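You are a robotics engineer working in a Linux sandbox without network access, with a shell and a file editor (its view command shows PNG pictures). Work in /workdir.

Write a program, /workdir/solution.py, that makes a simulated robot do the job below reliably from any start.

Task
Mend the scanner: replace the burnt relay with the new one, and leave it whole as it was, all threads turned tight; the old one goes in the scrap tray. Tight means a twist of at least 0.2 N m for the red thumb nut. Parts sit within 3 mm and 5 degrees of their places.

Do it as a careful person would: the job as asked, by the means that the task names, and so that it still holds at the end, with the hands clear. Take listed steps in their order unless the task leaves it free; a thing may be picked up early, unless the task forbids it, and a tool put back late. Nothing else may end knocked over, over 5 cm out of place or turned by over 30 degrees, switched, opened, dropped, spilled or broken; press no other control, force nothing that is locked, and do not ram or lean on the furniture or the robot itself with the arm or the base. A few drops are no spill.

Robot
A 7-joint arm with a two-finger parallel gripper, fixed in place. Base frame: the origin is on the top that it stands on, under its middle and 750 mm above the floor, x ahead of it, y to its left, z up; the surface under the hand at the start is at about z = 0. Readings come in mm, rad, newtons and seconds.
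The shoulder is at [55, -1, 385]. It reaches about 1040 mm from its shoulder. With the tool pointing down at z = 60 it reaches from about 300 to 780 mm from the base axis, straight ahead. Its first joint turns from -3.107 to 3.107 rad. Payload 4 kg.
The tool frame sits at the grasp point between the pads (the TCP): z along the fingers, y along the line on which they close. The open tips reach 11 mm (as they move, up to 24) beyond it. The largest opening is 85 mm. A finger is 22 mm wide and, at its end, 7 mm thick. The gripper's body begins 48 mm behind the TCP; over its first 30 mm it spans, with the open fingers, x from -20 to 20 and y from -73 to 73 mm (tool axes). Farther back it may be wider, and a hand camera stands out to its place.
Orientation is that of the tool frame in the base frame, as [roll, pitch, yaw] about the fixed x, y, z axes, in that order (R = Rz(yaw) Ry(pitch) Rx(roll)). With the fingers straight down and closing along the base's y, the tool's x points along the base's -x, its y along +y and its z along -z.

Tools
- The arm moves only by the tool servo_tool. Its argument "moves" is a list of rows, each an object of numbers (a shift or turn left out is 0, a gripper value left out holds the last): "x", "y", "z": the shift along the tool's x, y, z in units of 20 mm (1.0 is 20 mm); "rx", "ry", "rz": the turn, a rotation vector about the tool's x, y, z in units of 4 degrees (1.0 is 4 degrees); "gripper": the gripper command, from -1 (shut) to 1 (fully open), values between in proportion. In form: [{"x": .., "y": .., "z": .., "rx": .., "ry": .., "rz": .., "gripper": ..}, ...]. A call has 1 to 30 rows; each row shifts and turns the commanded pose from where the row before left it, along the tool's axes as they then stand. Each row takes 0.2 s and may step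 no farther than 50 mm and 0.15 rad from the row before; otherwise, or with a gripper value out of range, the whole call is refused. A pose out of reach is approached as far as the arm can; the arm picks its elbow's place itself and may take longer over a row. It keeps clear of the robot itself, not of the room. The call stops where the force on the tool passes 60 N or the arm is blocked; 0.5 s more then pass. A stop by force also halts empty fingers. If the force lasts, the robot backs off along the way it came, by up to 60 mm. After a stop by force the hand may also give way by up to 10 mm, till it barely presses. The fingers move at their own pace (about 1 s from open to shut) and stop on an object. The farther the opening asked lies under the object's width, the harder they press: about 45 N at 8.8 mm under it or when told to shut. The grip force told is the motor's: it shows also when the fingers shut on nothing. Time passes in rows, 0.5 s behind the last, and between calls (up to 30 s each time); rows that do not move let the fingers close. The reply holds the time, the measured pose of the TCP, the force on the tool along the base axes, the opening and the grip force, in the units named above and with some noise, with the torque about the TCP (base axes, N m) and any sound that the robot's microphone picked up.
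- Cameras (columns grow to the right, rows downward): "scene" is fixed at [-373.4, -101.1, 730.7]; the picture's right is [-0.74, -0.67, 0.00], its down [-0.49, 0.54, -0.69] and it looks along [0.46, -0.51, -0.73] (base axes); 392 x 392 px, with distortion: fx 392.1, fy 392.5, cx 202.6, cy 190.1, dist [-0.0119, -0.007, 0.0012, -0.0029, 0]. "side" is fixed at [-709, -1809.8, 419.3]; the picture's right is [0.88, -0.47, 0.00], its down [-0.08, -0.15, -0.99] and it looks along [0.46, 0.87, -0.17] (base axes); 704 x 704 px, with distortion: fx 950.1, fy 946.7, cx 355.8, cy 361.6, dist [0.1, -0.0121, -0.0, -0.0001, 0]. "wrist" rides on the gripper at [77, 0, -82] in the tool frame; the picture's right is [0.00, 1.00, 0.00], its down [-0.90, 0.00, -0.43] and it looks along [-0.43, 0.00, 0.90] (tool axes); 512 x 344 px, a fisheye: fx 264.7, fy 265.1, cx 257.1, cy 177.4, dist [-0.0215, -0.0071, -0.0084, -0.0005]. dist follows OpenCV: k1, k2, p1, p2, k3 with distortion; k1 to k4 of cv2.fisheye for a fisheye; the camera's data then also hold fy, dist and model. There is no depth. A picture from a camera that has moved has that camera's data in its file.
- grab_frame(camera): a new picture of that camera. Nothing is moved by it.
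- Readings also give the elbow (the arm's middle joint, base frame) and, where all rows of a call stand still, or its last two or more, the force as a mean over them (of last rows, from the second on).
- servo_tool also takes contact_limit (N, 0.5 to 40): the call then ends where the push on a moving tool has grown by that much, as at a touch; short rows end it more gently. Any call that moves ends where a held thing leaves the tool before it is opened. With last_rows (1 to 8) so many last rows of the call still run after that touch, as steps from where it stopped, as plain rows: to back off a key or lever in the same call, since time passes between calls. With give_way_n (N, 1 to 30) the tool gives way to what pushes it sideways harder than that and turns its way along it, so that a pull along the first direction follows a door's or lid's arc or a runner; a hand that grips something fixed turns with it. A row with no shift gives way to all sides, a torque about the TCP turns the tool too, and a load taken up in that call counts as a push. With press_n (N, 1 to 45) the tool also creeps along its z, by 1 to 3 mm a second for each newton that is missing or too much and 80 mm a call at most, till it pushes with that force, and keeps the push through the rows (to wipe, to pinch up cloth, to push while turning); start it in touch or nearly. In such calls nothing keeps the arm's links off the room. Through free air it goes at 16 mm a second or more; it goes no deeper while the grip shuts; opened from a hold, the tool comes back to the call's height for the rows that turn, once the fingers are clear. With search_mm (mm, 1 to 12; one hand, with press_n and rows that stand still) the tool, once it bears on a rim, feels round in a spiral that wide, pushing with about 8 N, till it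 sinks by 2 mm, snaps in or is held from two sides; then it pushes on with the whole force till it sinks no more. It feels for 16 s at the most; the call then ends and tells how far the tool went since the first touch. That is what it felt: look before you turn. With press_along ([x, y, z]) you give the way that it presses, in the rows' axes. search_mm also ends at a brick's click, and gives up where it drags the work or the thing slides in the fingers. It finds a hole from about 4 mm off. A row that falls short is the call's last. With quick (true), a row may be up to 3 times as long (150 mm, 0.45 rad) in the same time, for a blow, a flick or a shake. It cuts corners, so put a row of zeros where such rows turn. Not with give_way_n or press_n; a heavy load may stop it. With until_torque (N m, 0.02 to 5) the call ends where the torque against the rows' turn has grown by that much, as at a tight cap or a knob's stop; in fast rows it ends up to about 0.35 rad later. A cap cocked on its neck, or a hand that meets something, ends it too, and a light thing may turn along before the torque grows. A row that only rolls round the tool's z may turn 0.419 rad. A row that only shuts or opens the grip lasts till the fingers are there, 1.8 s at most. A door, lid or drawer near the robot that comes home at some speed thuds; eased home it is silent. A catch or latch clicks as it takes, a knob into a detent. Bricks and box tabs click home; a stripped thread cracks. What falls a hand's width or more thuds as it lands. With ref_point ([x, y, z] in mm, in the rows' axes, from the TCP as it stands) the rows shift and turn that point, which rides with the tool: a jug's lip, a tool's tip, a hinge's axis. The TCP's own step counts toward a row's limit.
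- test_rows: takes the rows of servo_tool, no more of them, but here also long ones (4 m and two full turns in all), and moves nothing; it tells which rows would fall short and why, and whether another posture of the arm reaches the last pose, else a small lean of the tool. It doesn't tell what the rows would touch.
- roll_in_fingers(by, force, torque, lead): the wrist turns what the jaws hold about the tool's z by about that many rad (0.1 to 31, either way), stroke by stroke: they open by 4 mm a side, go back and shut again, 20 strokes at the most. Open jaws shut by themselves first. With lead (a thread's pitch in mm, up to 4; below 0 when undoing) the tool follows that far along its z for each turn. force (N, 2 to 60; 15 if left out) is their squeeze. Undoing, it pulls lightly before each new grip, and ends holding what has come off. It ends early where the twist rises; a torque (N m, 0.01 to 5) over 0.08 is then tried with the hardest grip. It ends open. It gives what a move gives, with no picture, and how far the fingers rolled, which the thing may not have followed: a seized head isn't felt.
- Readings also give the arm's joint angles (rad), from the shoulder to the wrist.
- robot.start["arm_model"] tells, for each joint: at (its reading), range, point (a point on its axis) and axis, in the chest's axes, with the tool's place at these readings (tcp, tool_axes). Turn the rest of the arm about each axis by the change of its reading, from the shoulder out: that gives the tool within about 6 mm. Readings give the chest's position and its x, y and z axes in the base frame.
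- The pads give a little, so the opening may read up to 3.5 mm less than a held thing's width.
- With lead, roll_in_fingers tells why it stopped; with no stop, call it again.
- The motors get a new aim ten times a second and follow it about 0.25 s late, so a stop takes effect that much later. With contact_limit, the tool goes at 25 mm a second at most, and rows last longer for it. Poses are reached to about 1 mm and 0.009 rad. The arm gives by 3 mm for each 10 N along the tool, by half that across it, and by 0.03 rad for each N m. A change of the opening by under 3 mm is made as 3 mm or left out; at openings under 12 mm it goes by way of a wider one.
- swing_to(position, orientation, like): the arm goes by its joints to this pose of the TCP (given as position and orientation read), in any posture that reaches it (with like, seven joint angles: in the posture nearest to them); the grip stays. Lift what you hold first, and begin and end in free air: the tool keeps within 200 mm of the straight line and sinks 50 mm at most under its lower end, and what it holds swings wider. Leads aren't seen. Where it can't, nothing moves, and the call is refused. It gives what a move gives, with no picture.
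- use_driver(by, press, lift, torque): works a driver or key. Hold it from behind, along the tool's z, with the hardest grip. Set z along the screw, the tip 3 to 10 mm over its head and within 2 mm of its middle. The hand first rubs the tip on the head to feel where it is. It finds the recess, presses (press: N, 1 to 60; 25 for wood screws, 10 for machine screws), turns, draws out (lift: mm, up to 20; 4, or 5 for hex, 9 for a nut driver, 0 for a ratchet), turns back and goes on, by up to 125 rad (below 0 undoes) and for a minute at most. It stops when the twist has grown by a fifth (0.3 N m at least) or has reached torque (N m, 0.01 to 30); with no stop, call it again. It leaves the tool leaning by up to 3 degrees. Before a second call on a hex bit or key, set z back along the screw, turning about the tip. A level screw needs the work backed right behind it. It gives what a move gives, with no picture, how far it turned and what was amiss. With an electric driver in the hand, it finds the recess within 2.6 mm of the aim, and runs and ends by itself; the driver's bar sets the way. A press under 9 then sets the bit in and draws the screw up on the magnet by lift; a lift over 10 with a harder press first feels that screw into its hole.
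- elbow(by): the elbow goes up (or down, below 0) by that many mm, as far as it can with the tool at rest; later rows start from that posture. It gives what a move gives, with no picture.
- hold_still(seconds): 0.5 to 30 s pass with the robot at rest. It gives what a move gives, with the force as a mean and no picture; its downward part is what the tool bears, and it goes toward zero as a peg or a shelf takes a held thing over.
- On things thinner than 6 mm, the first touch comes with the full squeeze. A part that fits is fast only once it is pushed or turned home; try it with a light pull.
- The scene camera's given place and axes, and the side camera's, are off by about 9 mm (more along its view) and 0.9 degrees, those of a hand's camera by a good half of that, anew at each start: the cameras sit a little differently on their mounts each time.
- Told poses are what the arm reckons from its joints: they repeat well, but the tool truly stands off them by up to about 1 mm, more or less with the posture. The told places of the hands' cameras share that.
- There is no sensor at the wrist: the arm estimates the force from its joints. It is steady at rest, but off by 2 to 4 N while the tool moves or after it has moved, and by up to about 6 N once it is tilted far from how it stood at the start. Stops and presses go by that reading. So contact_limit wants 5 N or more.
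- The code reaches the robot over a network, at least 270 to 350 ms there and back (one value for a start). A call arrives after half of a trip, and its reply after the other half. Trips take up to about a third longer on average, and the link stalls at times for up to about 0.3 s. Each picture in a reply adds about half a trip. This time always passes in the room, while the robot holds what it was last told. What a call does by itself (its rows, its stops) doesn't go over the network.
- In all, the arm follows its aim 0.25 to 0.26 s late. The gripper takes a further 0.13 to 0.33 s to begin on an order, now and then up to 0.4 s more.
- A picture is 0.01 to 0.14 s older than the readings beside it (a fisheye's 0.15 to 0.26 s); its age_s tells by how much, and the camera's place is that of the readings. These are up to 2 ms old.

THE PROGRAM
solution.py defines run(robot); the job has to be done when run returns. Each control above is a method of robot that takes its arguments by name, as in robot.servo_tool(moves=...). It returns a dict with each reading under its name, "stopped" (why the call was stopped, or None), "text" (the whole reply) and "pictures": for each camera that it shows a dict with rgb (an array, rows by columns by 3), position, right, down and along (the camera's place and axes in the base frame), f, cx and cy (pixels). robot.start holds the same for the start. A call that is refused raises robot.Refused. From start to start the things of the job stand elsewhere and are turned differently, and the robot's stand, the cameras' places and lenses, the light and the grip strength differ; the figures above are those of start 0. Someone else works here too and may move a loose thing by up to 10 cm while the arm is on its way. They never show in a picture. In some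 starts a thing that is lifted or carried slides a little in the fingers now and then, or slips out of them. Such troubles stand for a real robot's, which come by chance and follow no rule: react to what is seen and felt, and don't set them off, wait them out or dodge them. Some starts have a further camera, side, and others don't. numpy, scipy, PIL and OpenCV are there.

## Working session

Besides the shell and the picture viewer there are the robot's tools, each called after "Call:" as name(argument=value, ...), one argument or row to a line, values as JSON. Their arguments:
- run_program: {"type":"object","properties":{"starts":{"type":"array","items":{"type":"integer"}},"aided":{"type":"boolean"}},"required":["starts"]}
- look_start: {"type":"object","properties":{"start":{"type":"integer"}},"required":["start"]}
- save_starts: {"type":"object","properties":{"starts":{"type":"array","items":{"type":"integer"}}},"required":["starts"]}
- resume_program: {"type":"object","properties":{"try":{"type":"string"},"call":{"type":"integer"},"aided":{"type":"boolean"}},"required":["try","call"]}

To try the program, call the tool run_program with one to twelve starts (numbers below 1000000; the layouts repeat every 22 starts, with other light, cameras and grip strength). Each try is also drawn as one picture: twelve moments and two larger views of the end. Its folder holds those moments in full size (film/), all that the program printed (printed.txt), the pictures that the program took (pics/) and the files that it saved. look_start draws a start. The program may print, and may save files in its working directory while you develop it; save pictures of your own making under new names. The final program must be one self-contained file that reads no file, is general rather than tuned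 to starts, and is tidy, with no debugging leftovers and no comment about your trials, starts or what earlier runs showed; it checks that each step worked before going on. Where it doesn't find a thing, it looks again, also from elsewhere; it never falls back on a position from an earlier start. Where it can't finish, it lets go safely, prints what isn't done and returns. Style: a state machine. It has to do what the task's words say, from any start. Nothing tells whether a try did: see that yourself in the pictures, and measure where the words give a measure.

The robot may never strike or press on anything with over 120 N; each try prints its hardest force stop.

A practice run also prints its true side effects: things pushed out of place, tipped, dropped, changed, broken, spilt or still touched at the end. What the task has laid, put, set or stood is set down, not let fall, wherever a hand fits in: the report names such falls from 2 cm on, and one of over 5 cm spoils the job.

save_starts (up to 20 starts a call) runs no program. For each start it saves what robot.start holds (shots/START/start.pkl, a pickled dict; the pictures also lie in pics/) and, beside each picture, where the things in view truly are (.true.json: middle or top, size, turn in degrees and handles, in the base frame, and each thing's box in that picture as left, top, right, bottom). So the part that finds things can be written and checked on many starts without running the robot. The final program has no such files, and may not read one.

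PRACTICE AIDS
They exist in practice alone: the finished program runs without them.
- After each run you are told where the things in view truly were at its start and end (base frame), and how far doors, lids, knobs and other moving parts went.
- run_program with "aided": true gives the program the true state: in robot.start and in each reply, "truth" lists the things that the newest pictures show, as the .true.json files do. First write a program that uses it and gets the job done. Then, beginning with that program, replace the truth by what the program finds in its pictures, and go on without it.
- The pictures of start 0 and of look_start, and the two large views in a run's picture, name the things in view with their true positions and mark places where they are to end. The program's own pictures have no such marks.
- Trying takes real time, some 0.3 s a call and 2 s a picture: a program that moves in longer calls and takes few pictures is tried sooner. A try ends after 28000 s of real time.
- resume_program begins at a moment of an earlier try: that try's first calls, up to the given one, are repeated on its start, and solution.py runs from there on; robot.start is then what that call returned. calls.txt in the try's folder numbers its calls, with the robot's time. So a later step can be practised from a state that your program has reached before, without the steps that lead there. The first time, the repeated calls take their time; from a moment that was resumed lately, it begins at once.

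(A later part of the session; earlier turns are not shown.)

```bash
cd /workdir; mkdir -p dev; cat > dev/summ.py <<'E'
import json,pickle,glob,numpy as np
for s in range(40):
    d=pickle.load(open(f'shots/{s}/start.pkl','rb'))
    th=[]
    for f in glob.glob(f'shots/{s}/pics/*.true.json'):
        for t in json.load(open(f))['things']:
            t.pop('box',None)
            if t not in th: th.append(t)
    print('== start',s,d['position'],d['orientation'],list(d['pictures']),d['joint angles'],d['chest position'])
    if s<22:
      for t in sorted(th,key=lambda t:t['name']):
        print('   ',t['name'],t.get('centre',t.get('top')),t['size'],t['yaw'],t.get('tilt'))
E
python3 dev/summ.py
```

```text
== start 0 [159.4, -447.7, 328.6] [-3.141, 0.0, 3.14] ['scene', 'wrist', 'side'] [-1.293, 0.421, 0.091, 1.578, -0.04, 1.145, -1.751] [-0.0, 0.1, 384.9]
    blue relay [54.0, -310.0, 39.0] [16.0, 28.0, 31.0] -146.0 0
    blue relay [24.0, -330.0, 39.0] [16.0, 28.0, 31.0] -146.0 0
    blue relay [-36.0, -370.0, 39.0] [16.0, 28.0, 31.0] -146.0 0
    burnt relay [-6.0, -350.0, 39.0] [16.0, 28.0, 31.0] -146.0 0
    driver board [9.0, -340.0, 81.0] [200.0, 54.0, 20.0] -146.0 0
    new relay [47.0, -735.0, 8.0] [16.0, 28.0, 31.0] 50.0 90
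    orange hold-down bar [9.0, -340.0, 63.0] [200.0, 22.0, 16.0] -146.0 0
    red thumb nut [82.0, -292.0, 103.0] [25.0, 25.0, 16.0] -146.0 0
    red thumb nut [-64.0, -389.0, 103.0] [25.0, 25.0, 16.0] -146.0 0
    relay scanner [9.0, -340.0, 54.0] [236.0, 126.0, 107.0] -146.0 0
    scanner leaflet [302.0, -521.0, 133.0] [420.0, 193.0, 265.0] -90.0 0
    scrap tray [55.0, -563.0, 4.0] [104.0, 94.0] 145.0 None
    scrap tray [55.0, -563.0, 15.0] [110.0, 100.0, 30.0] 145.0 0
    shield plate [9.0, -340.0, 101.0] [200.0, 56.0, 20.0] -146.0 0
== start 1 [-97.8, 449.5, 337.2] [3.14, 0.0, 3.142] ['scene', 'wrist', 'side'] [1.649, 0.489, -0.4, 1.487, 0.197, 1.206, 1.065] [0.2, 0.1, 384.8]
    blue relay [22.0, 290.0, 39.0] [16.0, 28.0, 31.0] 29.0 0
    blue relay [54.0, 307.0, 39.0] [16.0, 28.0, 31.0] 29.0 0
    blue relay [117.0, 342.0, 39.0] [16.0, 28.0, 31.0] 29.0 0
    burnt relay [85.0, 325.0, 39.0] [16.0, 28.0, 31.0] 29.0 0
    driver board [70.0, 316.0, 81.0] [200.0, 54.0, 20.0] 29.0 0
    new relay [228.0, 758.0, 8.0] [16.0, 28.0, 31.0] -151.0 90
    orange hold-down bar [70.0, 316.0, 63.0] [200.0, 22.0, 16.0] 29.0 0
    red thumb nut [-8.0, 274.0, 103.0] [25.0, 25.0, 16.0] 29.0 0
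    red thumb nut [147.0, 358.0, 103.0] [25.0, 25.0, 16.0] 29.0 0
    relay holder [150.0, 564.0, 8.0] [60.0, 60.0, 15.0] 72.0 0
    relay scanner [70.0, 316.0, 54.0] [236.0, 126.0, 107.0] 29.0 0
    scanner leaflet [-181.0, 563.0, 133.0] [420.0, 193.0, 265.0] 90.0 0
    scrap tray [2.0, 546.0, 4.0] [104.0, 94.0] -75.0 None
    scrap tray [2.0, 546.0, 15.0] [110.0, 100.0, 30.0] -75.0 0
    shield plate [70.0, 316.0, 101.0] [200.0, 56.0, 20.0] 29.0 0
== start 2 [408.1, 195.6, 393.3] [-3.142, -0.002, 3.141] ['scene', 'wrist', 'side'] [0.024, 0.3, -0.642, 1.611, 0.185, 1.295, 2.443] [0.1, -0.0, 384.9]
    blue relay [351.0, 265.0, 39.0] [16.0, 28.0, 31.0] 34.0 0
    blue relay [380.0, 285.0, 39.0] [16.0, 28.0, 31.0] 34.0 0
    blue relay [440.0, 325.0, 39.0] [16.0, 28.0, 31.0] 34.0 0
    burnt relay [410.0, 305.0, 39.0] [16.0, 28.0, 31.0] 34.0 0
    driver board [395.0, 295.0, 81.0] [200.0, 54.0, 20.0] 34.0 0
    new relay [602.0, 211.0, 8.0] [16.0, 28.0, 31.0] 76.0 90
    orange hold-down bar [395.0, 295.0, 63.0] [200.0, 22.0, 16.0] 34.0 0
    red thumb nut [322.0, 246.0, 103.0] [25.0, 25.0, 16.0] 34.0 0
    red thumb nut [469.0, 343.0, 103.0] [25.0, 25.0, 16.0] 34.0 0
    relay scanner [395.0, 295.0, 54.0] [236.0, 126.0, 107.0] 34.0 0
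    scanner leaflet [248.0, 437.0, 133.0] [420.0, 193.0, 265.0] 45.0 0
    scrap tray [569.0, 505.0, 4.0] [104.0, 94.0] 60.0 None
    shield plate [396.0, 295.0, 101.0] [200.0, 56.0, 20.0] 34.0 0
== start 3 [479.6, -139.2, 359.8] [3.141, 0.0, 3.141] ['scene', 'wrist', 'side'] [0.339, 0.48, 1.009, 1.595, -0.417, 1.3, -2.409] [-0.0, -0.1, 384.7]
    blue relay [286.0, -150.0, 39.0] [16.0, 28.0, 31.0] 9.0 0
    blue relay [322.0, -144.0, 39.0] [16.0, 28.0, 31.0] 9.0 0
    blue relay [393.0, -133.0, 39.0] [16.0, 28.0, 31.0] 9.0 0
    burnt relay [357.0, -139.0, 39.0] [16.0, 28.0, 31.0] 9.0 0
    driver board [339.0, -141.0, 81.0] [200.0, 54.0, 20.0] 9.0 0
    new relay [627.0, -268.0, 13.0] [16.0, 28.0, 31.0] -34.0 101
    orange hold-down bar [339.0, -141.0, 63.0] [200.0, 22.0, 16.0] 9.0 0
    red thumb nut [253.0, -155.0, 103.0] [25.0, 25.0, 16.0] 9.0 0
    red thumb nut [426.0, -127.0, 103.0] [25.0, 25.0, 16.0] 9.0 0
    relay holder [605.0, -236.0, 8.0] [60.0, 60.0, 15.0] -34.0 0
    relay scanner [339.0, -141.0, 54.0] [236.0, 126.0, 107.0] 9.0 0
    scanner leaflet [440.0, 128.0, 133.0] [420.0, 193.0, 265.0] 0.0 0
    scrap tray [609.0, -68.0, 4.0] [104.0, 94.0] -111.0 None
    scrap tray [609.0, -68.0, 15.0] [110.0, 100.0, 30.0] -111.0 0
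    shield plate [339.0, -141.0, 101.0] [200.0, 56.0, 20.0] 9.0 0
== start 4 [220.1, 497.2, 302.3] [3.14, 0.0, -3.14] ['scene', 'wrist', 'side'] [1.319, 0.585, 0.106, 1.391, -0.065, 1.168, 1.937] [-0.0, -0.0, 384.8]
    blue relay [378.0, 119.0, 39.0] [16.0, 28.0, 31.0] 101.0 0
    blue relay [371.0, 154.0, 39.0] [16.0, 28.0, 31.0] 101.0 0
    blue relay [357.0, 225.0, 39.0] [16.0, 28.0, 31.0] 101.0 0
    burnt relay [364.0, 190.0, 39.0] [16.0, 28.0, 31.0] 101.0 0
    driver board [368.0, 172.0, 81.0] [200.0, 54.0, 20.0] 101.0 0
    new relay [381.0, 375.0, 8.0] [16.0, 28.0, 31.0] -50.0 90
    orange hold-down bar [368.0, 172.0, 63.0] [200.0, 22.0, 16.0] 101.0 0
    red thumb nut [385.0, 86.0, 103.0] [25.0, 25.0, 16.0] 101.0 0
    red thumb nut [350.0, 258.0, 103.0] [25.0, 25.0, 16.0] 101.0 0
    relay holder [480.0, 333.0, 8.0] [60.0, 60.0, 15.0] 21.0 0
    relay scanner [368.0, 172.0, 54.0] [236.0, 126.0, 107.0] 101.0 0
    scanner leaflet [222.0, 469.0, 133.0] [420.0, 193.0, 265.0] 47.0 0
    scrap tray [501.0, 480.0, 4.0] [104.0, 94.0] -124.0 None
    scrap tray [501.0, 480.0, 15.0] [110.0, 100.0, 30.0] -124.0 0
    shield plate [368.0, 172.0, 101.0] [200.0, 56.0, 20.0] 101.0 0
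== start 5 [390.3, -328.2, 342.6] [-3.14, 0.0, -3.14] ['scene', 'wrist', 'side'] [-0.73, 0.422, 0.082, 1.527, -0.035, 1.192, -2.323] [0.0, -0.1, 384.7]
    blue relay [309.0, -91.0, 39.0] [16.0, 28.0, 31.0] -5.0 0
    blue relay [344.0, -94.0, 39.0] [16.0, 28.0, 31.0] -5.0 0
    blue relay [416.0, -100.0, 39.0] [16.0, 28.0, 31.0] -5.0 0
    burnt relay [380.0, -97.0, 39.0] [16.0, 28.0, 31.0] -5.0 0
    driver board [362.0, -96.0, 81.0] [200.0, 54.0, 20.0] -5.0 0
    new relay [557.0, -61.0, 8.0] [16.0, 28.0, 31.0] -109.0 90
    orange hold-down bar [362.0, -96.0, 63.0] [200.0, 22.0, 16.0] -5.0 0
    red thumb nut [275.0, -89.0, 103.0] [25.0, 25.0, 16.0] -5.0 0
    red thumb nut [450.0, -103.0, 103.0] [25.0, 25.0, 16.0] -5.0 0
    relay holder [658.0, -223.0, 8.0] [60.0, 60.0, 15.0] -14.0 0
    relay scanner [362.0, -96.0, 54.0] [236.0, 126.0, 107.0] -5.0 0
    scrap tray [667.0, -26.0, 4.0] [104.0, 94.0] -2.0 None
    shield plate [362.0, -96.0, 101.0] [200.0, 56.0, 20.0] -5.0 0
== start 6 [458.1, 220.1, 343.6] [-3.14, -0.002, 3.14] ['scene', 'wrist', 'side'] [0.136, 0.463, -0.553, 1.541, 0.253, 1.213, 2.409] [-0.0, -0.0, 384.7]
    blue relay [395.0, 141.0, 39.0] [16.0, 28.0, 31.0] 100.0 0
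    blue relay [389.0, 177.0, 39.0] [16.0, 28.0, 31.0] 100.0 0
    blue relay [377.0, 248.0, 39.0] [16.0, 28.0, 31.0] 100.0 0
    burnt relay [383.0, 212.0, 39.0] [16.0, 28.0, 31.0] 100.0 0
    driver board [386.0, 195.0, 81.0] [200.0, 54.0, 20.0] 100.0 0
    new relay [677.0, 298.0, 8.0] [16.0, 28.0, 31.0] -108.0 90
    orange hold-down bar [386.0, 195.0, 63.0] [200.0, 22.0, 16.0] 100.0 0
    red thumb nut [401.0, 108.0, 103.0] [25.0, 25.0, 16.0] 100.0 0
    red thumb nut [371.0, 281.0, 103.0] [25.0, 25.0, 16.0] 100.0 0
    relay scanner [386.0, 195.0, 54.0] [236.0, 126.0, 107.0] 100.0 0
    scanner leaflet [234.0, 409.0, 133.0] [420.0, 193.0, 265.0] 46.0 0
    scrap tray [495.0, 390.0, 4.0] [104.0, 94.0] 129.0 None
    scrap tray [495.0, 390.0, 15.0] [110.0, 100.0, 30.0] 129.0 0
    shield plate [386.0, 195.0, 101.0] [200.0, 56.0, 20.0] 100.0 0
== start 7 [517.6, 258.4, 331.2] [3.141, 0.0, -3.14] ['scene', 'wrist', 'side'] [0.236, 0.623, -0.497, 1.306, 0.295, 1.285, 2.409] [0.0, 0.1, 384.9]
    blue relay [302.0, 129.0, 39.0] [16.0, 28.0, 31.0] -14.0 0
    blue relay [337.0, 120.0, 39.0] [16.0, 28.0, 31.0] -14.0 0
    blue relay [407.0, 102.0, 39.0] [16.0, 28.0, 31.0] -14.0 0
    burnt relay [372.0, 111.0, 39.0] [16.0, 28.0, 31.0] -14.0 0
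    driver board [355.0, 116.0, 81.0] [200.0, 54.0, 20.0] -14.0 0
    new relay [619.0, 343.0, 8.0] [16.0, 28.0, 31.0] -106.0 90
    orange hold-down bar [355.0, 116.0, 63.0] [200.0, 22.0, 16.0] -14.0 0
    red thumb nut [270.0, 137.0, 103.0] [25.0, 25.0, 16.0] -14.0 0
    red thumb nut [440.0, 94.0, 103.0] [25.0, 25.0, 16.0] -14.0 0
    relay holder [566.0, 408.0, 8.0] [60.0, 60.0, 15.0] 26.0 0
    relay scanner [355.0, 116.0, 54.0] [236.0, 126.0, 107.0] -14.0 0
    scanner leaflet [254.0, 430.0, 133.0] [420.0, 193.0, 265.0] 46.0 0
    scrap tray [433.0, 322.0, 4.0] [104.0, 94.0] 47.0 None
    scrap tray [433.0, 322.0, 15.0] [110.0, 100.0, 30.0] 47.0 0
    shield plate [355.0, 116.0, 101.0] [200.0, 56.0, 20.0] -14.0 0
== start 8 [405.7, 217.3, 336.6] [3.141, 0.002, -3.141] ['scene', 'wrist', 'side'] [0.18, 0.353, -0.508, 1.714, 0.187, 1.122, 2.396] [0.1, -0.0, 384.8]
    blue relay [351.0, -123.0, 39.0] [16.0, 28.0, 31.0] -22.0 0
    blue relay [384.0, -137.0, 39.0] [16.0, 28.0, 31.0] -22.0 0
    blue relay [451.0, -164.0, 39.0] [16.0, 28.0, 31.0] -22.0 0
    burnt relay [417.0, -150.0, 39.0] [16.0, 28.0, 31.0] -22.0 0
    driver board [401.0, -143.0, 81.0] [200.0, 54.0, 20.0] -22.0 0
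    new relay [484.0, -3.0, 8.0] [16.0, 28.0, 31.0] -2.0 90
    orange hold-down bar [401.0, -143.0, 63.0] [200.0, 22.0, 16.0] -22.0 0
    red thumb nut [319.0, -110.0, 103.0] [25.0, 25.0, 16.0] -22.0 0
    red thumb nut [482.0, -177.0, 103.0] [25.0, 25.0, 16.0] -22.0 0
    relay scanner [401.0, -143.0, 54.0] [236.0, 126.0, 107.0] -22.0 0
    scanner leaflet [370.0, 163.0, 133.0] [420.0, 193.0, 265.0] -1.0 0
    scrap tray [633.0, -29.0, 4.0] [104.0, 94.0] -2.0 None
    shield plate [401.0, -143.0, 101.0] [200.0, 56.0, 20.0] -22.0 0
== start 9 [352.4, 299.9, 361.6] [3.142, 0.002, -3.142] ['scene', 'wrist', 'side'] [0.696, 0.311, -0.133, 1.637, 0.044, 1.196, 2.304] [-0.1, -0.0, 384.6]
    blue relay [227.0, 377.0, 39.0] [16.0, 28.0, 31.0] -10.0 0
    blue relay [262.0, 371.0, 39.0] [16.0, 28.0, 31.0] -10.0 0
    blue relay [333.0, 359.0, 39.0] [16.0, 28.0, 31.0] -10.0 0
    burnt relay [297.0, 365.0, 39.0] [16.0, 28.0, 31.0] -10.0 0
    driver board [280.0, 368.0, 81.0] [200.0, 54.0, 20.0] -10.0 0
    new relay [508.0, 443.0, 13.0] [16.0, 28.0, 31.0] -56.0 101
    orange hold-down bar [280.0, 368.0, 63.0] [200.0, 22.0, 16.0] -10.0 0
    red thumb nut [193.0, 383.0, 103.0] [25.0, 25.0, 16.0] -10.0 0
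    red thumb nut [366.0, 353.0, 103.0] [25.0, 25.0, 16.0] -10.0 0
    relay holder [474.0, 464.0, 8.0] [60.0, 60.0, 15.0] 34.0 0
    relay scanner [280.0, 368.0, 54.0] [236.0, 126.0, 107.0] -10.0 0
    scanner leaflet [92.0, 541.0, 133.0] [420.0, 193.0, 265.0] 43.0 0
    scrap tray [414.0, 573.0, 4.0] [104.0, 94.0] 52.0 None
    shield plate [280.0, 368.0, 101.0] [200.0, 56.0, 20.0] -10.0 0
== start 10 [323.9, 331.6, 364.4] [-3.142, 0.0, -3.141] ['scene', 'wrist', 'side'] [0.831, 0.318, -0.087, 1.616, 0.028, 1.211, 2.218] [-0.0, -0.1, 384.5]
    blue relay [321.0, 32.0, 39.0] [16.0, 28.0, 31.0] 69.0 0
    blue relay [334.0, 65.0, 39.0] [16.0, 28.0, 31.0] 69.0 0
    blue relay [359.0, 133.0, 39.0] [16.0, 28.0, 31.0] 69.0 0
    burnt relay [346.0, 99.0, 39.0] [16.0, 28.0, 31.0] 69.0 0
    driver board [340.0, 82.0, 81.0] [200.0, 54.0, 20.0] 69.0 0
    new relay [516.0, 278.0, 8.0] [16.0, 28.0, 31.0] -58.0 90
    orange hold-down bar [340.0, 82.0, 63.0] [200.0, 22.0, 16.0] 69.0 0
    red thumb nut [309.0, 0.0, 103.0] [25.0, 25.0, 16.0] 69.0 0
    red thumb nut [371.0, 165.0, 103.0] [25.0, 25.0, 16.0] 69.0 0
    relay scanner [340.0, 82.0, 54.0] [236.0, 126.0, 107.0] 69.0 0
    scanner leaflet [237.0, 395.0, 133.0] [420.0, 193.0, 265.0] 50.0 0
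    scrap tray [556.0, 438.0, 4.0] [104.0, 94.0] 27.0 None
    scrap tray [556.0, 438.0, 15.0] [110.0, 100.0, 30.0] 27.0 0
    shield plate [340.0, 82.0, 101.0] [200.0, 56.0, 20.0] 69.0 0
== start 11 [522.0, -149.7, 302.3] [3.141, 0.0, -3.141] ['scene', 'wrist', 'side'] [0.162, 0.588, 0.775, 1.546, -0.433, 1.185, -2.449] [0.0, 0.1, 384.7]
    blue relay [463.0, 120.0, 39.0] [16.0, 28.0, 31.0] 61.0 0
    blue relay [480.0, 151.0, 39.0] [16.0, 28.0, 31.0] 61.0 0
    blue relay [515.0, 214.0, 39.0] [16.0, 28.0, 31.0] 61.0 0
    burnt relay [497.0, 183.0, 39.0] [16.0, 28.0, 31.0] 61.0 0
    driver board [489.0, 167.0, 81.0] [200.0, 54.0, 20.0] 61.0 0
    new relay [565.0, 467.0, 8.0] [16.0, 28.0, 31.0] -19.0 90
    orange hold-down bar [489.0, 167.0, 63.0] [200.0, 22.0, 16.0] 61.0 0
    red thumb nut [446.0, 90.0, 103.0] [25.0, 25.0, 16.0] 61.0 0
    red thumb nut [531.0, 244.0, 103.0] [25.0, 25.0, 16.0] 61.0 0
    relay scanner [489.0, 167.0, 54.0] [236.0, 126.0, 107.0] 61.0 0
    scrap tray [449.0, 365.0, 4.0] [104.0, 94.0] -145.0 None
    shield plate [489.0, 167.0, 101.0] [200.0, 56.0, 20.0] 61.0 0
== start 12 [142.6, 347.9, 315.6] [3.142, 0.0, -3.14] ['scene', 'wrist', 'side'] [1.262, 0.227, -0.086, 1.916, 0.023, 0.998, 1.785] [0.0, -0.1, 384.9]
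    blue relay [400.0, 96.0, 39.0] [16.0, 28.0, 31.0] 72.0 0
    blue relay [412.0, 130.0, 39.0] [16.0, 28.0, 31.0] 72.0 0
    blue relay [434.0, 199.0, 39.0] [16.0, 28.0, 31.0] 72.0 0
    burnt relay [423.0, 164.0, 39.0] [16.0, 28.0, 31.0] 72.0 0
    driver board [417.0, 147.0, 81.0] [200.0, 54.0, 20.0] 72.0 0
    new relay [402.0, 364.0, 8.0] [16.0, 28.0, 31.0] 65.0 90
    orange hold-down bar [417.0, 147.0, 63.0] [200.0, 22.0, 16.0] 72.0 0
    red thumb nut [390.0, 64.0, 103.0] [25.0, 25.0, 16.0] 72.0 0
    red thumb nut [445.0, 231.0, 103.0] [25.0, 25.0, 16.0] 72.0 0
    relay scanner [417.0, 147.0, 54.0] [236.0, 126.0, 107.0] 72.0 0
    scanner leaflet [265.0, 448.0, 133.0] [420.0, 193.0, 265.0] 45.0 0
    scrap tray [546.0, 421.0, 4.0] [104.0, 94.0] 155.0 None
    shield plate [417.0, 147.0, 101.0] [200.0, 56.0, 20.0] 72.0 0
== start 13 [486.1, -243.1, 359.1] [-3.142, 0.0, -3.14] ['scene', 'wrist', 'side'] [-0.206, 0.49, 0.506, 1.414, -0.239, 1.297, -2.414] [0.0, -0.0, 384.8]
    blue relay [403.0, -110.0, 39.0] [16.0, 28.0, 31.0] -29.0 0
    blue relay [435.0, -128.0, 39.0] [16.0, 28.0, 31.0] -29.0 0
    blue relay [497.0, -163.0, 39.0] [16.0, 28.0, 31.0] -29.0 0
    burnt relay [466.0, -145.0, 39.0] [16.0, 28.0, 31.0] -29.0 0
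    driver board [450.0, -137.0, 81.0] [200.0, 54.0, 20.0] -29.0 0
    new relay [624.0, -107.0, 8.0] [16.0, 28.0, 31.0] 80.0 90
    orange hold-down bar [450.0, -137.0, 63.0] [200.0, 22.0, 16.0] -29.0 0
    red thumb nut [373.0, -94.0, 103.0] [25.0, 25.0, 16.0] -29.0 0
    red thumb nut [527.0, -180.0, 103.0] [25.0, 25.0, 16.0] -29.0 0
    relay holder [672.0, -223.0, 8.0] [60.0, 60.0, 15.0] 31.0 0
    relay scanner [450.0, -137.0, 54.0] [236.0, 126.0, 107.0] -29.0 0
    scanner leaflet [480.0, 112.0, 133.0] [420.0, 193.0, 265.0] 1.0 0
    scrap tray [737.0, -85.0, 4.0] [104.0, 94.0] 15.0 None
    shield plate [450.0, -137.0, 101.0] [200.0, 56.0, 20.0] -29.0 0
== start 14 [466.6, 61.6, 357.6] [-3.142, 0.0, -3.141] ['scene', 'wrist', 'side'] [-0.527, 0.461, -0.988, 1.651, 0.401, 1.25, 2.599] [0.1, 0.1, 384.8]
    blue relay [293.0, 264.0, 39.0] [16.0, 28.0, 31.0] 46.0 0
    blue relay [318.0, 290.0, 39.0] [16.0, 28.0, 31.0] 46.0 0
    blue relay [367.0, 343.0, 39.0] [16.0, 28.0, 31.0] 46.0 0
    burnt relay [342.0, 317.0, 39.0] [16.0, 28.0, 31.0] 46.0 0
    driver board [330.0, 304.0, 81.0] [200.0, 54.0, 20.0] 46.0 0
    new relay [511.0, 381.0, 8.0] [16.0, 28.0, 31.0] 0.0 90
    orange hold-down bar [330.0, 304.0, 63.0] [200.0, 22.0, 16.0] 46.0 0
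    red thumb nut [269.0, 240.0, 103.0] [25.0, 25.0, 16.0] 46.0 0
    red thumb nut [391.0, 367.0, 103.0] [25.0, 25.0, 16.0] 46.0 0
    relay scanner [330.0, 304.0, 54.0] [236.0, 126.0, 107.0] 46.0 0
    scrap tray [452.0, 517.0, 4.0] [104.0, 94.0] -46.0 None
    shield plate [330.0, 304.0, 101.0] [200.0, 56.0, 20.0] 46.0 0
== start 15 [352.6, 396.9, 288.8] [3.141, 0.0, -3.142] ['scene', 'wrist', 'side'] [0.862, 0.545, -0.112, 1.518, 0.065, 1.084, 2.154] [0.1, 0.1, 384.9]
    blue relay [296.0, 257.0, 39.0] [16.0, 28.0, 31.0] 132.0 0
    blue relay [272.0, 284.0, 39.0] [16.0, 28.0, 31.0] 132.0 0
    blue relay [224.0, 337.0, 39.0] [16.0, 28.0, 31.0] 132.0 0
    burnt relay [248.0, 311.0, 39.0] [16.0, 28.0, 31.0] 132.0 0
    driver board [260.0, 297.0, 81.0] [200.0, 54.0, 20.0] 132.0 0
    new relay [321.0, 632.0, 8.0] [16.0, 28.0, 31.0] 56.0 90
    orange hold-down bar [260.0, 297.0, 63.0] [200.0, 22.0, 16.0] 132.0 0
    red thumb nut [319.0, 232.0, 103.0] [25.0, 25.0, 16.0] 132.0 0
    red thumb nut [201.0, 363.0, 103.0] [25.0, 25.0, 16.0] 132.0 0
    relay scanner [260.0, 297.0, 54.0] [236.0, 126.0, 107.0] 132.0 0
    scanner leaflet [13.0, 482.0, 133.0] [420.0, 193.0, 265.0] 91.0 0
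    scrap tray [203.0, 510.0, 4.0] [104.0, 94.0] -163.0 None
    scrap tray [203.0, 510.0, 15.0] [110.0, 100.0, 30.0] -163.0 0
    shield plate [260.0, 297.0, 101.0] [200.0, 56.0, 20.0] 132.0 0
== start 16 [304.8, 292.5, 396.5] [3.142, 0.0, 3.14] ['scene', 'wrist', 'side'] [0.784, 0.197, -0.106, 1.672, 0.021, 1.274, 2.246] [0.1, 0.1, 384.8]
    blue relay [155.0, 308.0, 39.0] [16.0, 28.0, 31.0] 93.0 0
    blue relay [153.0, 344.0, 39.0] [16.0, 28.0, 31.0] 93.0 0
    blue relay [149.0, 416.0, 39.0] [16.0, 28.0, 31.0] 93.0 0
    burnt relay [151.0, 380.0, 39.0] [16.0, 28.0, 31.0] 93.0 0
    driver board [152.0, 362.0, 81.0] [200.0, 54.0, 20.0] 93.0 0
    new relay [164.0, 701.0, 10.0] [16.0, 28.0, 31.0] -70.0 96
    orange hold-down bar [152.0, 362.0, 63.0] [200.0, 22.0, 16.0] 93.0 0
    red thumb nut [157.0, 274.0, 103.0] [25.0, 25.0, 16.0] 93.0 0
    red thumb nut [148.0, 450.0, 103.0] [25.0, 25.0, 16.0] 93.0 0
    relay scanner [152.0, 362.0, 54.0] [236.0, 126.0, 107.0] 93.0 0
    scrap tray [81.0, 575.0, 4.0] [104.0, 94.0] -104.0 None
    shield plate [152.0, 362.0, 101.0] [200.0, 56.0, 20.0] 93.0 0
== start 17 [43.7, -457.3, 348.7] [3.14, 0.0, -3.14] ['scene', 'wrist', 'side'] [-1.562, 0.401, 0.07, 1.539, -0.028, 1.203, -1.504] [0.1, -0.1, 384.7]
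    blue relay [44.0, -326.0, 39.0] [16.0, 28.0, 31.0] -104.0 0
    blue relay [35.0, -361.0, 39.0] [16.0, 28.0, 31.0] -104.0 0
    blue relay [18.0, -431.0, 39.0] [16.0, 28.0, 31.0] -104.0 0
    burnt relay [27.0, -396.0, 39.0] [16.0, 28.0, 31.0] -104.0 0
    driver board [31.0, -379.0, 81.0] [200.0, 54.0, 20.0] -104.0 0
    new relay [156.0, -440.0, 8.0] [16.0, 28.0, 31.0] -124.0 90
    orange hold-down bar [31.0, -379.0, 63.0] [200.0, 22.0, 16.0] -104.0 0
    red thumb nut [52.0, -293.0, 103.0] [25.0, 25.0, 16.0] -104.0 0
    red thumb nut [10.0, -464.0, 103.0] [25.0, 25.0, 16.0] -104.0 0
    relay holder [-60.0, -589.0, 8.0] [60.0, 60.0, 15.0] -105.0 0
    relay scanner [31.0, -379.0, 54.0] [236.0, 126.0, 107.0] -104.0 0
    scanner leaflet [324.0, -488.0, 133.0] [420.0, 193.0, 265.0] -90.0 0
    scrap tray [100.0, -663.0, 4.0] [104.0, 94.0] 11.0 None
    scrap tray [100.0, -663.0, 15.0] [110.0, 100.0, 30.0] 11.0 0
    shield plate [31.0, -379.0, 101.0] [200.0, 56.0, 20.0] -104.0 0
== start 18 [505.8, 26.0, 343.0] [3.141, 0.0, 3.142] ['scene', 'wrist', 'side'] [-0.688, 0.874, -1.513, 1.562, 0.873, 1.532, 2.302] [-0.2, -0.0, 384.8]
    blue relay [278.0, 242.0, 39.0] [16.0, 28.0, 31.0] 35.0 0
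    blue relay [307.0, 263.0, 39.0] [16.0, 28.0, 31.0] 35.0 0
    blue relay [366.0, 305.0, 39.0] [16.0, 28.0, 31.0] 35.0 0
    burnt relay [337.0, 284.0, 39.0] [16.0, 28.0, 31.0] 35.0 0
    driver board [322.0, 273.0, 81.0] [200.0, 54.0, 20.0] 35.0 0
    new relay [487.0, 429.0, 8.0] [16.0, 28.0, 31.0] -131.0 90
    orange hold-down bar [322.0, 273.0, 63.0] [200.0, 22.0, 16.0] 35.0 0
    red thumb nut [250.0, 223.0, 103.0] [25.0, 25.0, 16.0] 35.0 0
    red thumb nut [394.0, 324.0, 103.0] [25.0, 25.0, 16.0] 35.0 0
    relay scanner [322.0, 273.0, 54.0] [236.0, 126.0, 107.0] 35.0 0
    scrap tray [442.0, 563.0, 4.0] [104.0, 94.0] 39.0 None
    shield plate [322.0, 273.0, 101.0] [200.0, 56.0, 20.0] 35.0 0
== start 19 [342.9, 155.2, 384.9] [3.14, 0.002, -3.141] ['scene', 'wrist', 'side'] [-0.138, 0.106, -0.695, 1.845, 0.073, 1.213, 2.56] [-0.2, 0.0, 385.0]
    blue relay [357.0, -103.0, 39.0] [16.0, 28.0, 31.0] -8.0 0
    blue relay [393.0, -108.0, 39.0] [16.0, 28.0, 31.0] -8.0 0
    blue relay [464.0, -118.0, 39.0] [16.0, 28.0, 31.0] -8.0 0
    burnt relay [429.0, -113.0, 39.0] [16.0, 28.0, 31.0] -8.0 0
    driver board [411.0, -110.0, 81.0] [200.0, 54.0, 20.0] -8.0 0
    new relay [571.0, -275.0, 8.0] [16.0, 28.0, 31.0] 45.0 90
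    orange hold-down bar [411.0, -110.0, 63.0] [200.0, 22.0, 16.0] -8.0 0
    red thumb nut [324.0, -98.0, 103.0] [25.0, 25.0, 16.0] -8.0 0
    red thumb nut [498.0, -123.0, 103.0] [25.0, 25.0, 16.0] -8.0 0
    relay scanner [411.0, -110.0, 54.0] [236.0, 126.0, 107.0] -8.0 0
    scanner leaflet [526.0, 109.0, 133.0] [420.0, 193.0, 265.0] -2.0 0
    scrap tray [648.0, -87.0, 4.0] [104.0, 94.0] -3.0 None
    shield plate [411.0, -110.0, 101.0] [200.0, 56.0, 20.0] -8.0 0
== start 20 [301.9, 224.9, 352.2] [3.14, 0.0, -3.14] ['scene', 'wrist', 'side'] [0.607, 0.122, -0.154, 1.915, 0.019, 1.105, 2.374] [0.0, -0.0, 385.0]
    blue relay [385.0, -44.0, 39.0] [16.0, 28.0, 31.0] 30.0 0
    blue relay [416.0, -26.0, 39.0] [16.0, 28.0, 31.0] 30.0 0
    blue relay [479.0, 9.0, 39.0] [16.0, 28.0, 31.0] 30.0 0
    burnt relay [447.0, -9.0, 39.0] [16.0, 28.0, 31.0] 30.0 0
    driver board [432.0, -18.0, 81.0] [200.0, 54.0, 20.0] 30.0 0
    new relay [797.0, 22.0, 8.0] [16.0, 28.0, 31.0] -153.0 90
    orange hold-down bar [432.0, -18.0, 63.0] [200.0, 22.0, 16.0] 30.0 0
    red thumb nut [355.0, -61.0, 103.0] [25.0, 25.0, 16.0] 30.0 0
    red thumb nut [508.0, 26.0, 103.0] [25.0, 25.0, 16.0] 30.0 0
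    relay scanner [432.0, -18.0, 54.0] [236.0, 126.0, 107.0] 30.0 0
    scanner leaflet [428.0, 225.0, 133.0] [420.0, 193.0, 265.0] 1.0 0
    scrap tray [704.0, 14.0, 4.0] [104.0, 94.0] 179.0 None
    shield plate [432.0, -18.0, 101.0] [200.0, 56.0, 20.0] 30.0 0
== start 21 [504.7, -201.2, 337.7] [3.142, 0.0, 3.142] ['scene', 'wrist', 'side'] [-0.045, 0.52, 0.613, 1.47, -0.305, 1.25, -2.449] [-0.3, -0.2, 384.7]
    blue relay [400.0, 38.0, 39.0] [16.0, 28.0, 31.0] 21.0 0
    blue relay [434.0, 51.0, 39.0] [16.0, 28.0, 31.0] 21.0 0
    blue relay [501.0, 76.0, 39.0] [16.0, 28.0, 31.0] 21.0 0
    burnt relay [467.0, 63.0, 39.0] [16.0, 28.0, 31.0] 21.0 0
    driver board [451.0, 57.0, 81.0] [200.0, 54.0, 20.0] 21.0 0
    new relay [699.0, -5.0, 14.0] [16.0, 28.0, 31.0] -47.0 90
    orange hold-down bar [451.0, 57.0, 63.0] [200.0, 22.0, 16.0] 21.0 0
    red thumb nut [368.0, 25.0, 103.0] [25.0, 25.0, 16.0] 21.0 0
    red thumb nut [533.0, 89.0, 103.0] [25.0, 25.0, 16.0] 21.0 0
    relay holder [669.0, 12.0, 8.0] [60.0, 60.0, 15.0] 25.0 0
    relay scanner [451.0, 57.0, 54.0] [236.0, 126.0, 107.0] 21.0 0
    scrap tray [702.0, 156.0, 4.0] [104.0, 94.0] 69.0 None
    shield plate [451.0, 57.0, 101.0] [200.0, 56.0, 20.0] 21.0 0
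== start 22 [209.8, -370.7, 351.4] [-3.141, 0.0, -3.141] ['scene', 'wrist', 'side'] [-1.145, 0.271, 0.056, 1.724, -0.016, 1.147, -1.936] [0.1, 0.1, 384.9]
== start 23 [118.0, 444.4, 317.2] [3.141, 0.0, 3.142] ['scene', 'wrist', 'side'] [1.354, 0.417, -0.12, 1.63, 0.054, 1.098, 1.651] [0.1, -0.0, 384.9]
== start 24 [247.9, 483.3, 309.0] [-3.142, 0.0, -3.141] ['scene', 'wrist', 'side'] [1.253, 0.572, 0.093, 1.391, -0.054, 1.182, 1.988] [-0.0, -0.1, 384.7]
== start 25 [454.7, -297.5, 396.0] [-3.141, 0.0, -3.14] ['scene', 'wrist', 'side'] [-0.391, 0.468, 0.424, 1.311, -0.19, 1.403, -2.335] [0.0, 0.0, 384.7]
== start 26 [513.3, -44.2, 397.5] [-3.14, 0.002, 3.142] ['scene', 'wrist', 'side'] [0.497, 0.456, 0.932, 1.461, -0.367, 1.407, -2.698] [0.2, -0.1, 384.7]
== start 27 [343.5, -305.8, 361.1] [3.142, 0.0, -3.142] ['scene', 'wrist', 'side'] [-0.78, 0.3, 0.063, 1.649, -0.019, 1.194, -2.295] [-0.0, 0.1, 384.8]
== start 28 [143.6, 347.5, 366.9] [3.141, 0.0, -3.14] ['scene', 'wrist', 'side'] [1.351, 0.162, 0.023, 1.813, -0.005, 1.166, 1.817] [0.0, -0.2, 384.9]
== start 29 [564.7, -90.9, 289.0] [-3.142, -0.002, 3.141] ['scene', 'wrist', 'side'] [0.288, 0.677, 0.817, 1.468, -0.508, 1.218, -2.548] [0.2, 0.2, 384.8]
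== start 30 [451.7, -242.6, 309.3] [-3.142, 0.0, 3.141] ['scene', 'wrist', 'side'] [-0.265, 0.463, 0.431, 1.616, -0.211, 1.108, -2.389] [0.0, -0.1, 384.7]
== start 31 [419.4, 262.4, 397.6] [3.14, 0.002, -3.141] ['scene', 'wrist', 'side'] [0.401, 0.36, -0.326, 1.464, 0.115, 1.335, 2.407] [0.1, 0.1, 384.8]
== start 32 [537.6, -79.6, 378.4] [-3.141, 0.0, -3.14] ['scene', 'wrist', 'side'] [0.347, 0.525, 0.857, 1.401, -0.396, 1.391, -2.628] [0.0, -0.1, 384.9]
== start 33 [522.4, -149.9, 345.0] [-3.141, 0.001, 3.141] ['scene', 'wrist', 'side'] [0.195, 0.557, 0.841, 1.468, -0.421, 1.304, -2.459] [-0.1, -0.2, 384.8]
== start 34 [447.9, 104.3, 397.4] [3.142, 0.0, 3.142] ['scene', 'wrist', 'side'] [-0.351, 0.346, -0.84, 1.592, 0.264, 1.321, 2.616] [-0.1, -0.1, 384.8]
== start 35 [540.7, 71.1, 320.9] [3.141, 0.0, -3.141] ['scene', 'wrist', 'side'] [-0.435, 0.721, -1.056, 1.47, 0.635, 1.321, 2.471] [0.1, -0.0, 385.0]
== start 36 [41.3, 373.9, 366.8] [3.14, 0.0, 3.141] ['scene', 'wrist', 'side'] [1.567, 0.202, -0.059, 1.763, 0.012, 1.175, 1.51] [0.0, 0.1, 384.6]
== start 37 [483.6, 209.6, 356.8] [3.141, -0.002, 3.142] ['scene', 'wrist', 'side'] [0.068, 0.504, -0.621, 1.452, 0.297, 1.281, 2.426] [-0.1, 0.0, 384.7]
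== start 38 [-135.1, 397.3, 389.0] [-3.141, 0.0, 3.141] ['scene', 'wrist', 'side'] [1.59, 0.412, -0.646, 1.484, 0.251, 1.33, 0.887] [0.1, 0.0, 384.9]
== start 39 [343.4, -267.5, 299.2] [3.138, 0.0, -3.138] ['scene', 'wrist', 'side'] [-0.691, 0.312, 0.091, 1.855, -0.037, 0.977, -2.34] [-0.1, -0.1, 384.9]
```

```bash
cd /workdir; cat > dev/mont.py <<'E'
import sys,cv2,numpy as np
def mont(files,out,cols=4,scale=1.0,labels=None,crop=None):
    ims=[]
    for i,f in enumerate(files):
        im=cv2.imread(f) if isinstance(f,str) else f.copy()
        if crop: im=im[crop[1]:crop[3],crop[0]:crop[2]]
        im=cv2.resize(im,None,fx=scale,fy=scale,interpolation=cv2.INTER_CUBIC if scale>1 else cv2.INTER_AREA)
        if labels: cv2.putText(im,str(labels[i]),(4,16),0,0.55,(0,0,0),3);cv2.putText(im,str(labels[i]),(4,16),0,0.55,(0,255,255),1)
        ims.append(im)
    h=max(i.shape[0] for i in ims);w=max(i.shape[1] for i in ims)
    rows=(len(ims)+cols-1)//cols
    M=np.zeros((rows*h,cols*w,3),np.uint8)
    for k,im in enumerate(ims):
        M[k//cols*h:k//cols*h+im.shape[0],k%cols*w:k%cols*w+im.shape[1]]=im
    cv2.imwrite(out,M)
if __name__=='__main__':
    out,cols,scale=sys.argv[1],int(sys.argv[2]),float(sys.argv[3]);fs=sys.argv[4:]
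    mont(fs,out,cols,scale,[f.split('/')[-1][:-4] for f in fs])
E
cd dev; python3 -c "
from mont import *
mont([f'../shots/{s}/pics/000_scene.png' for s in range(12)],'/tmp/a.png',4,1,list(range(12)))
mont([f'../shots/{s}/pics/000_scene.png' for s in range(12,24)],'/tmp/b.png',4,1,list(range(12,24)))
"
```

```text
(no output)
```

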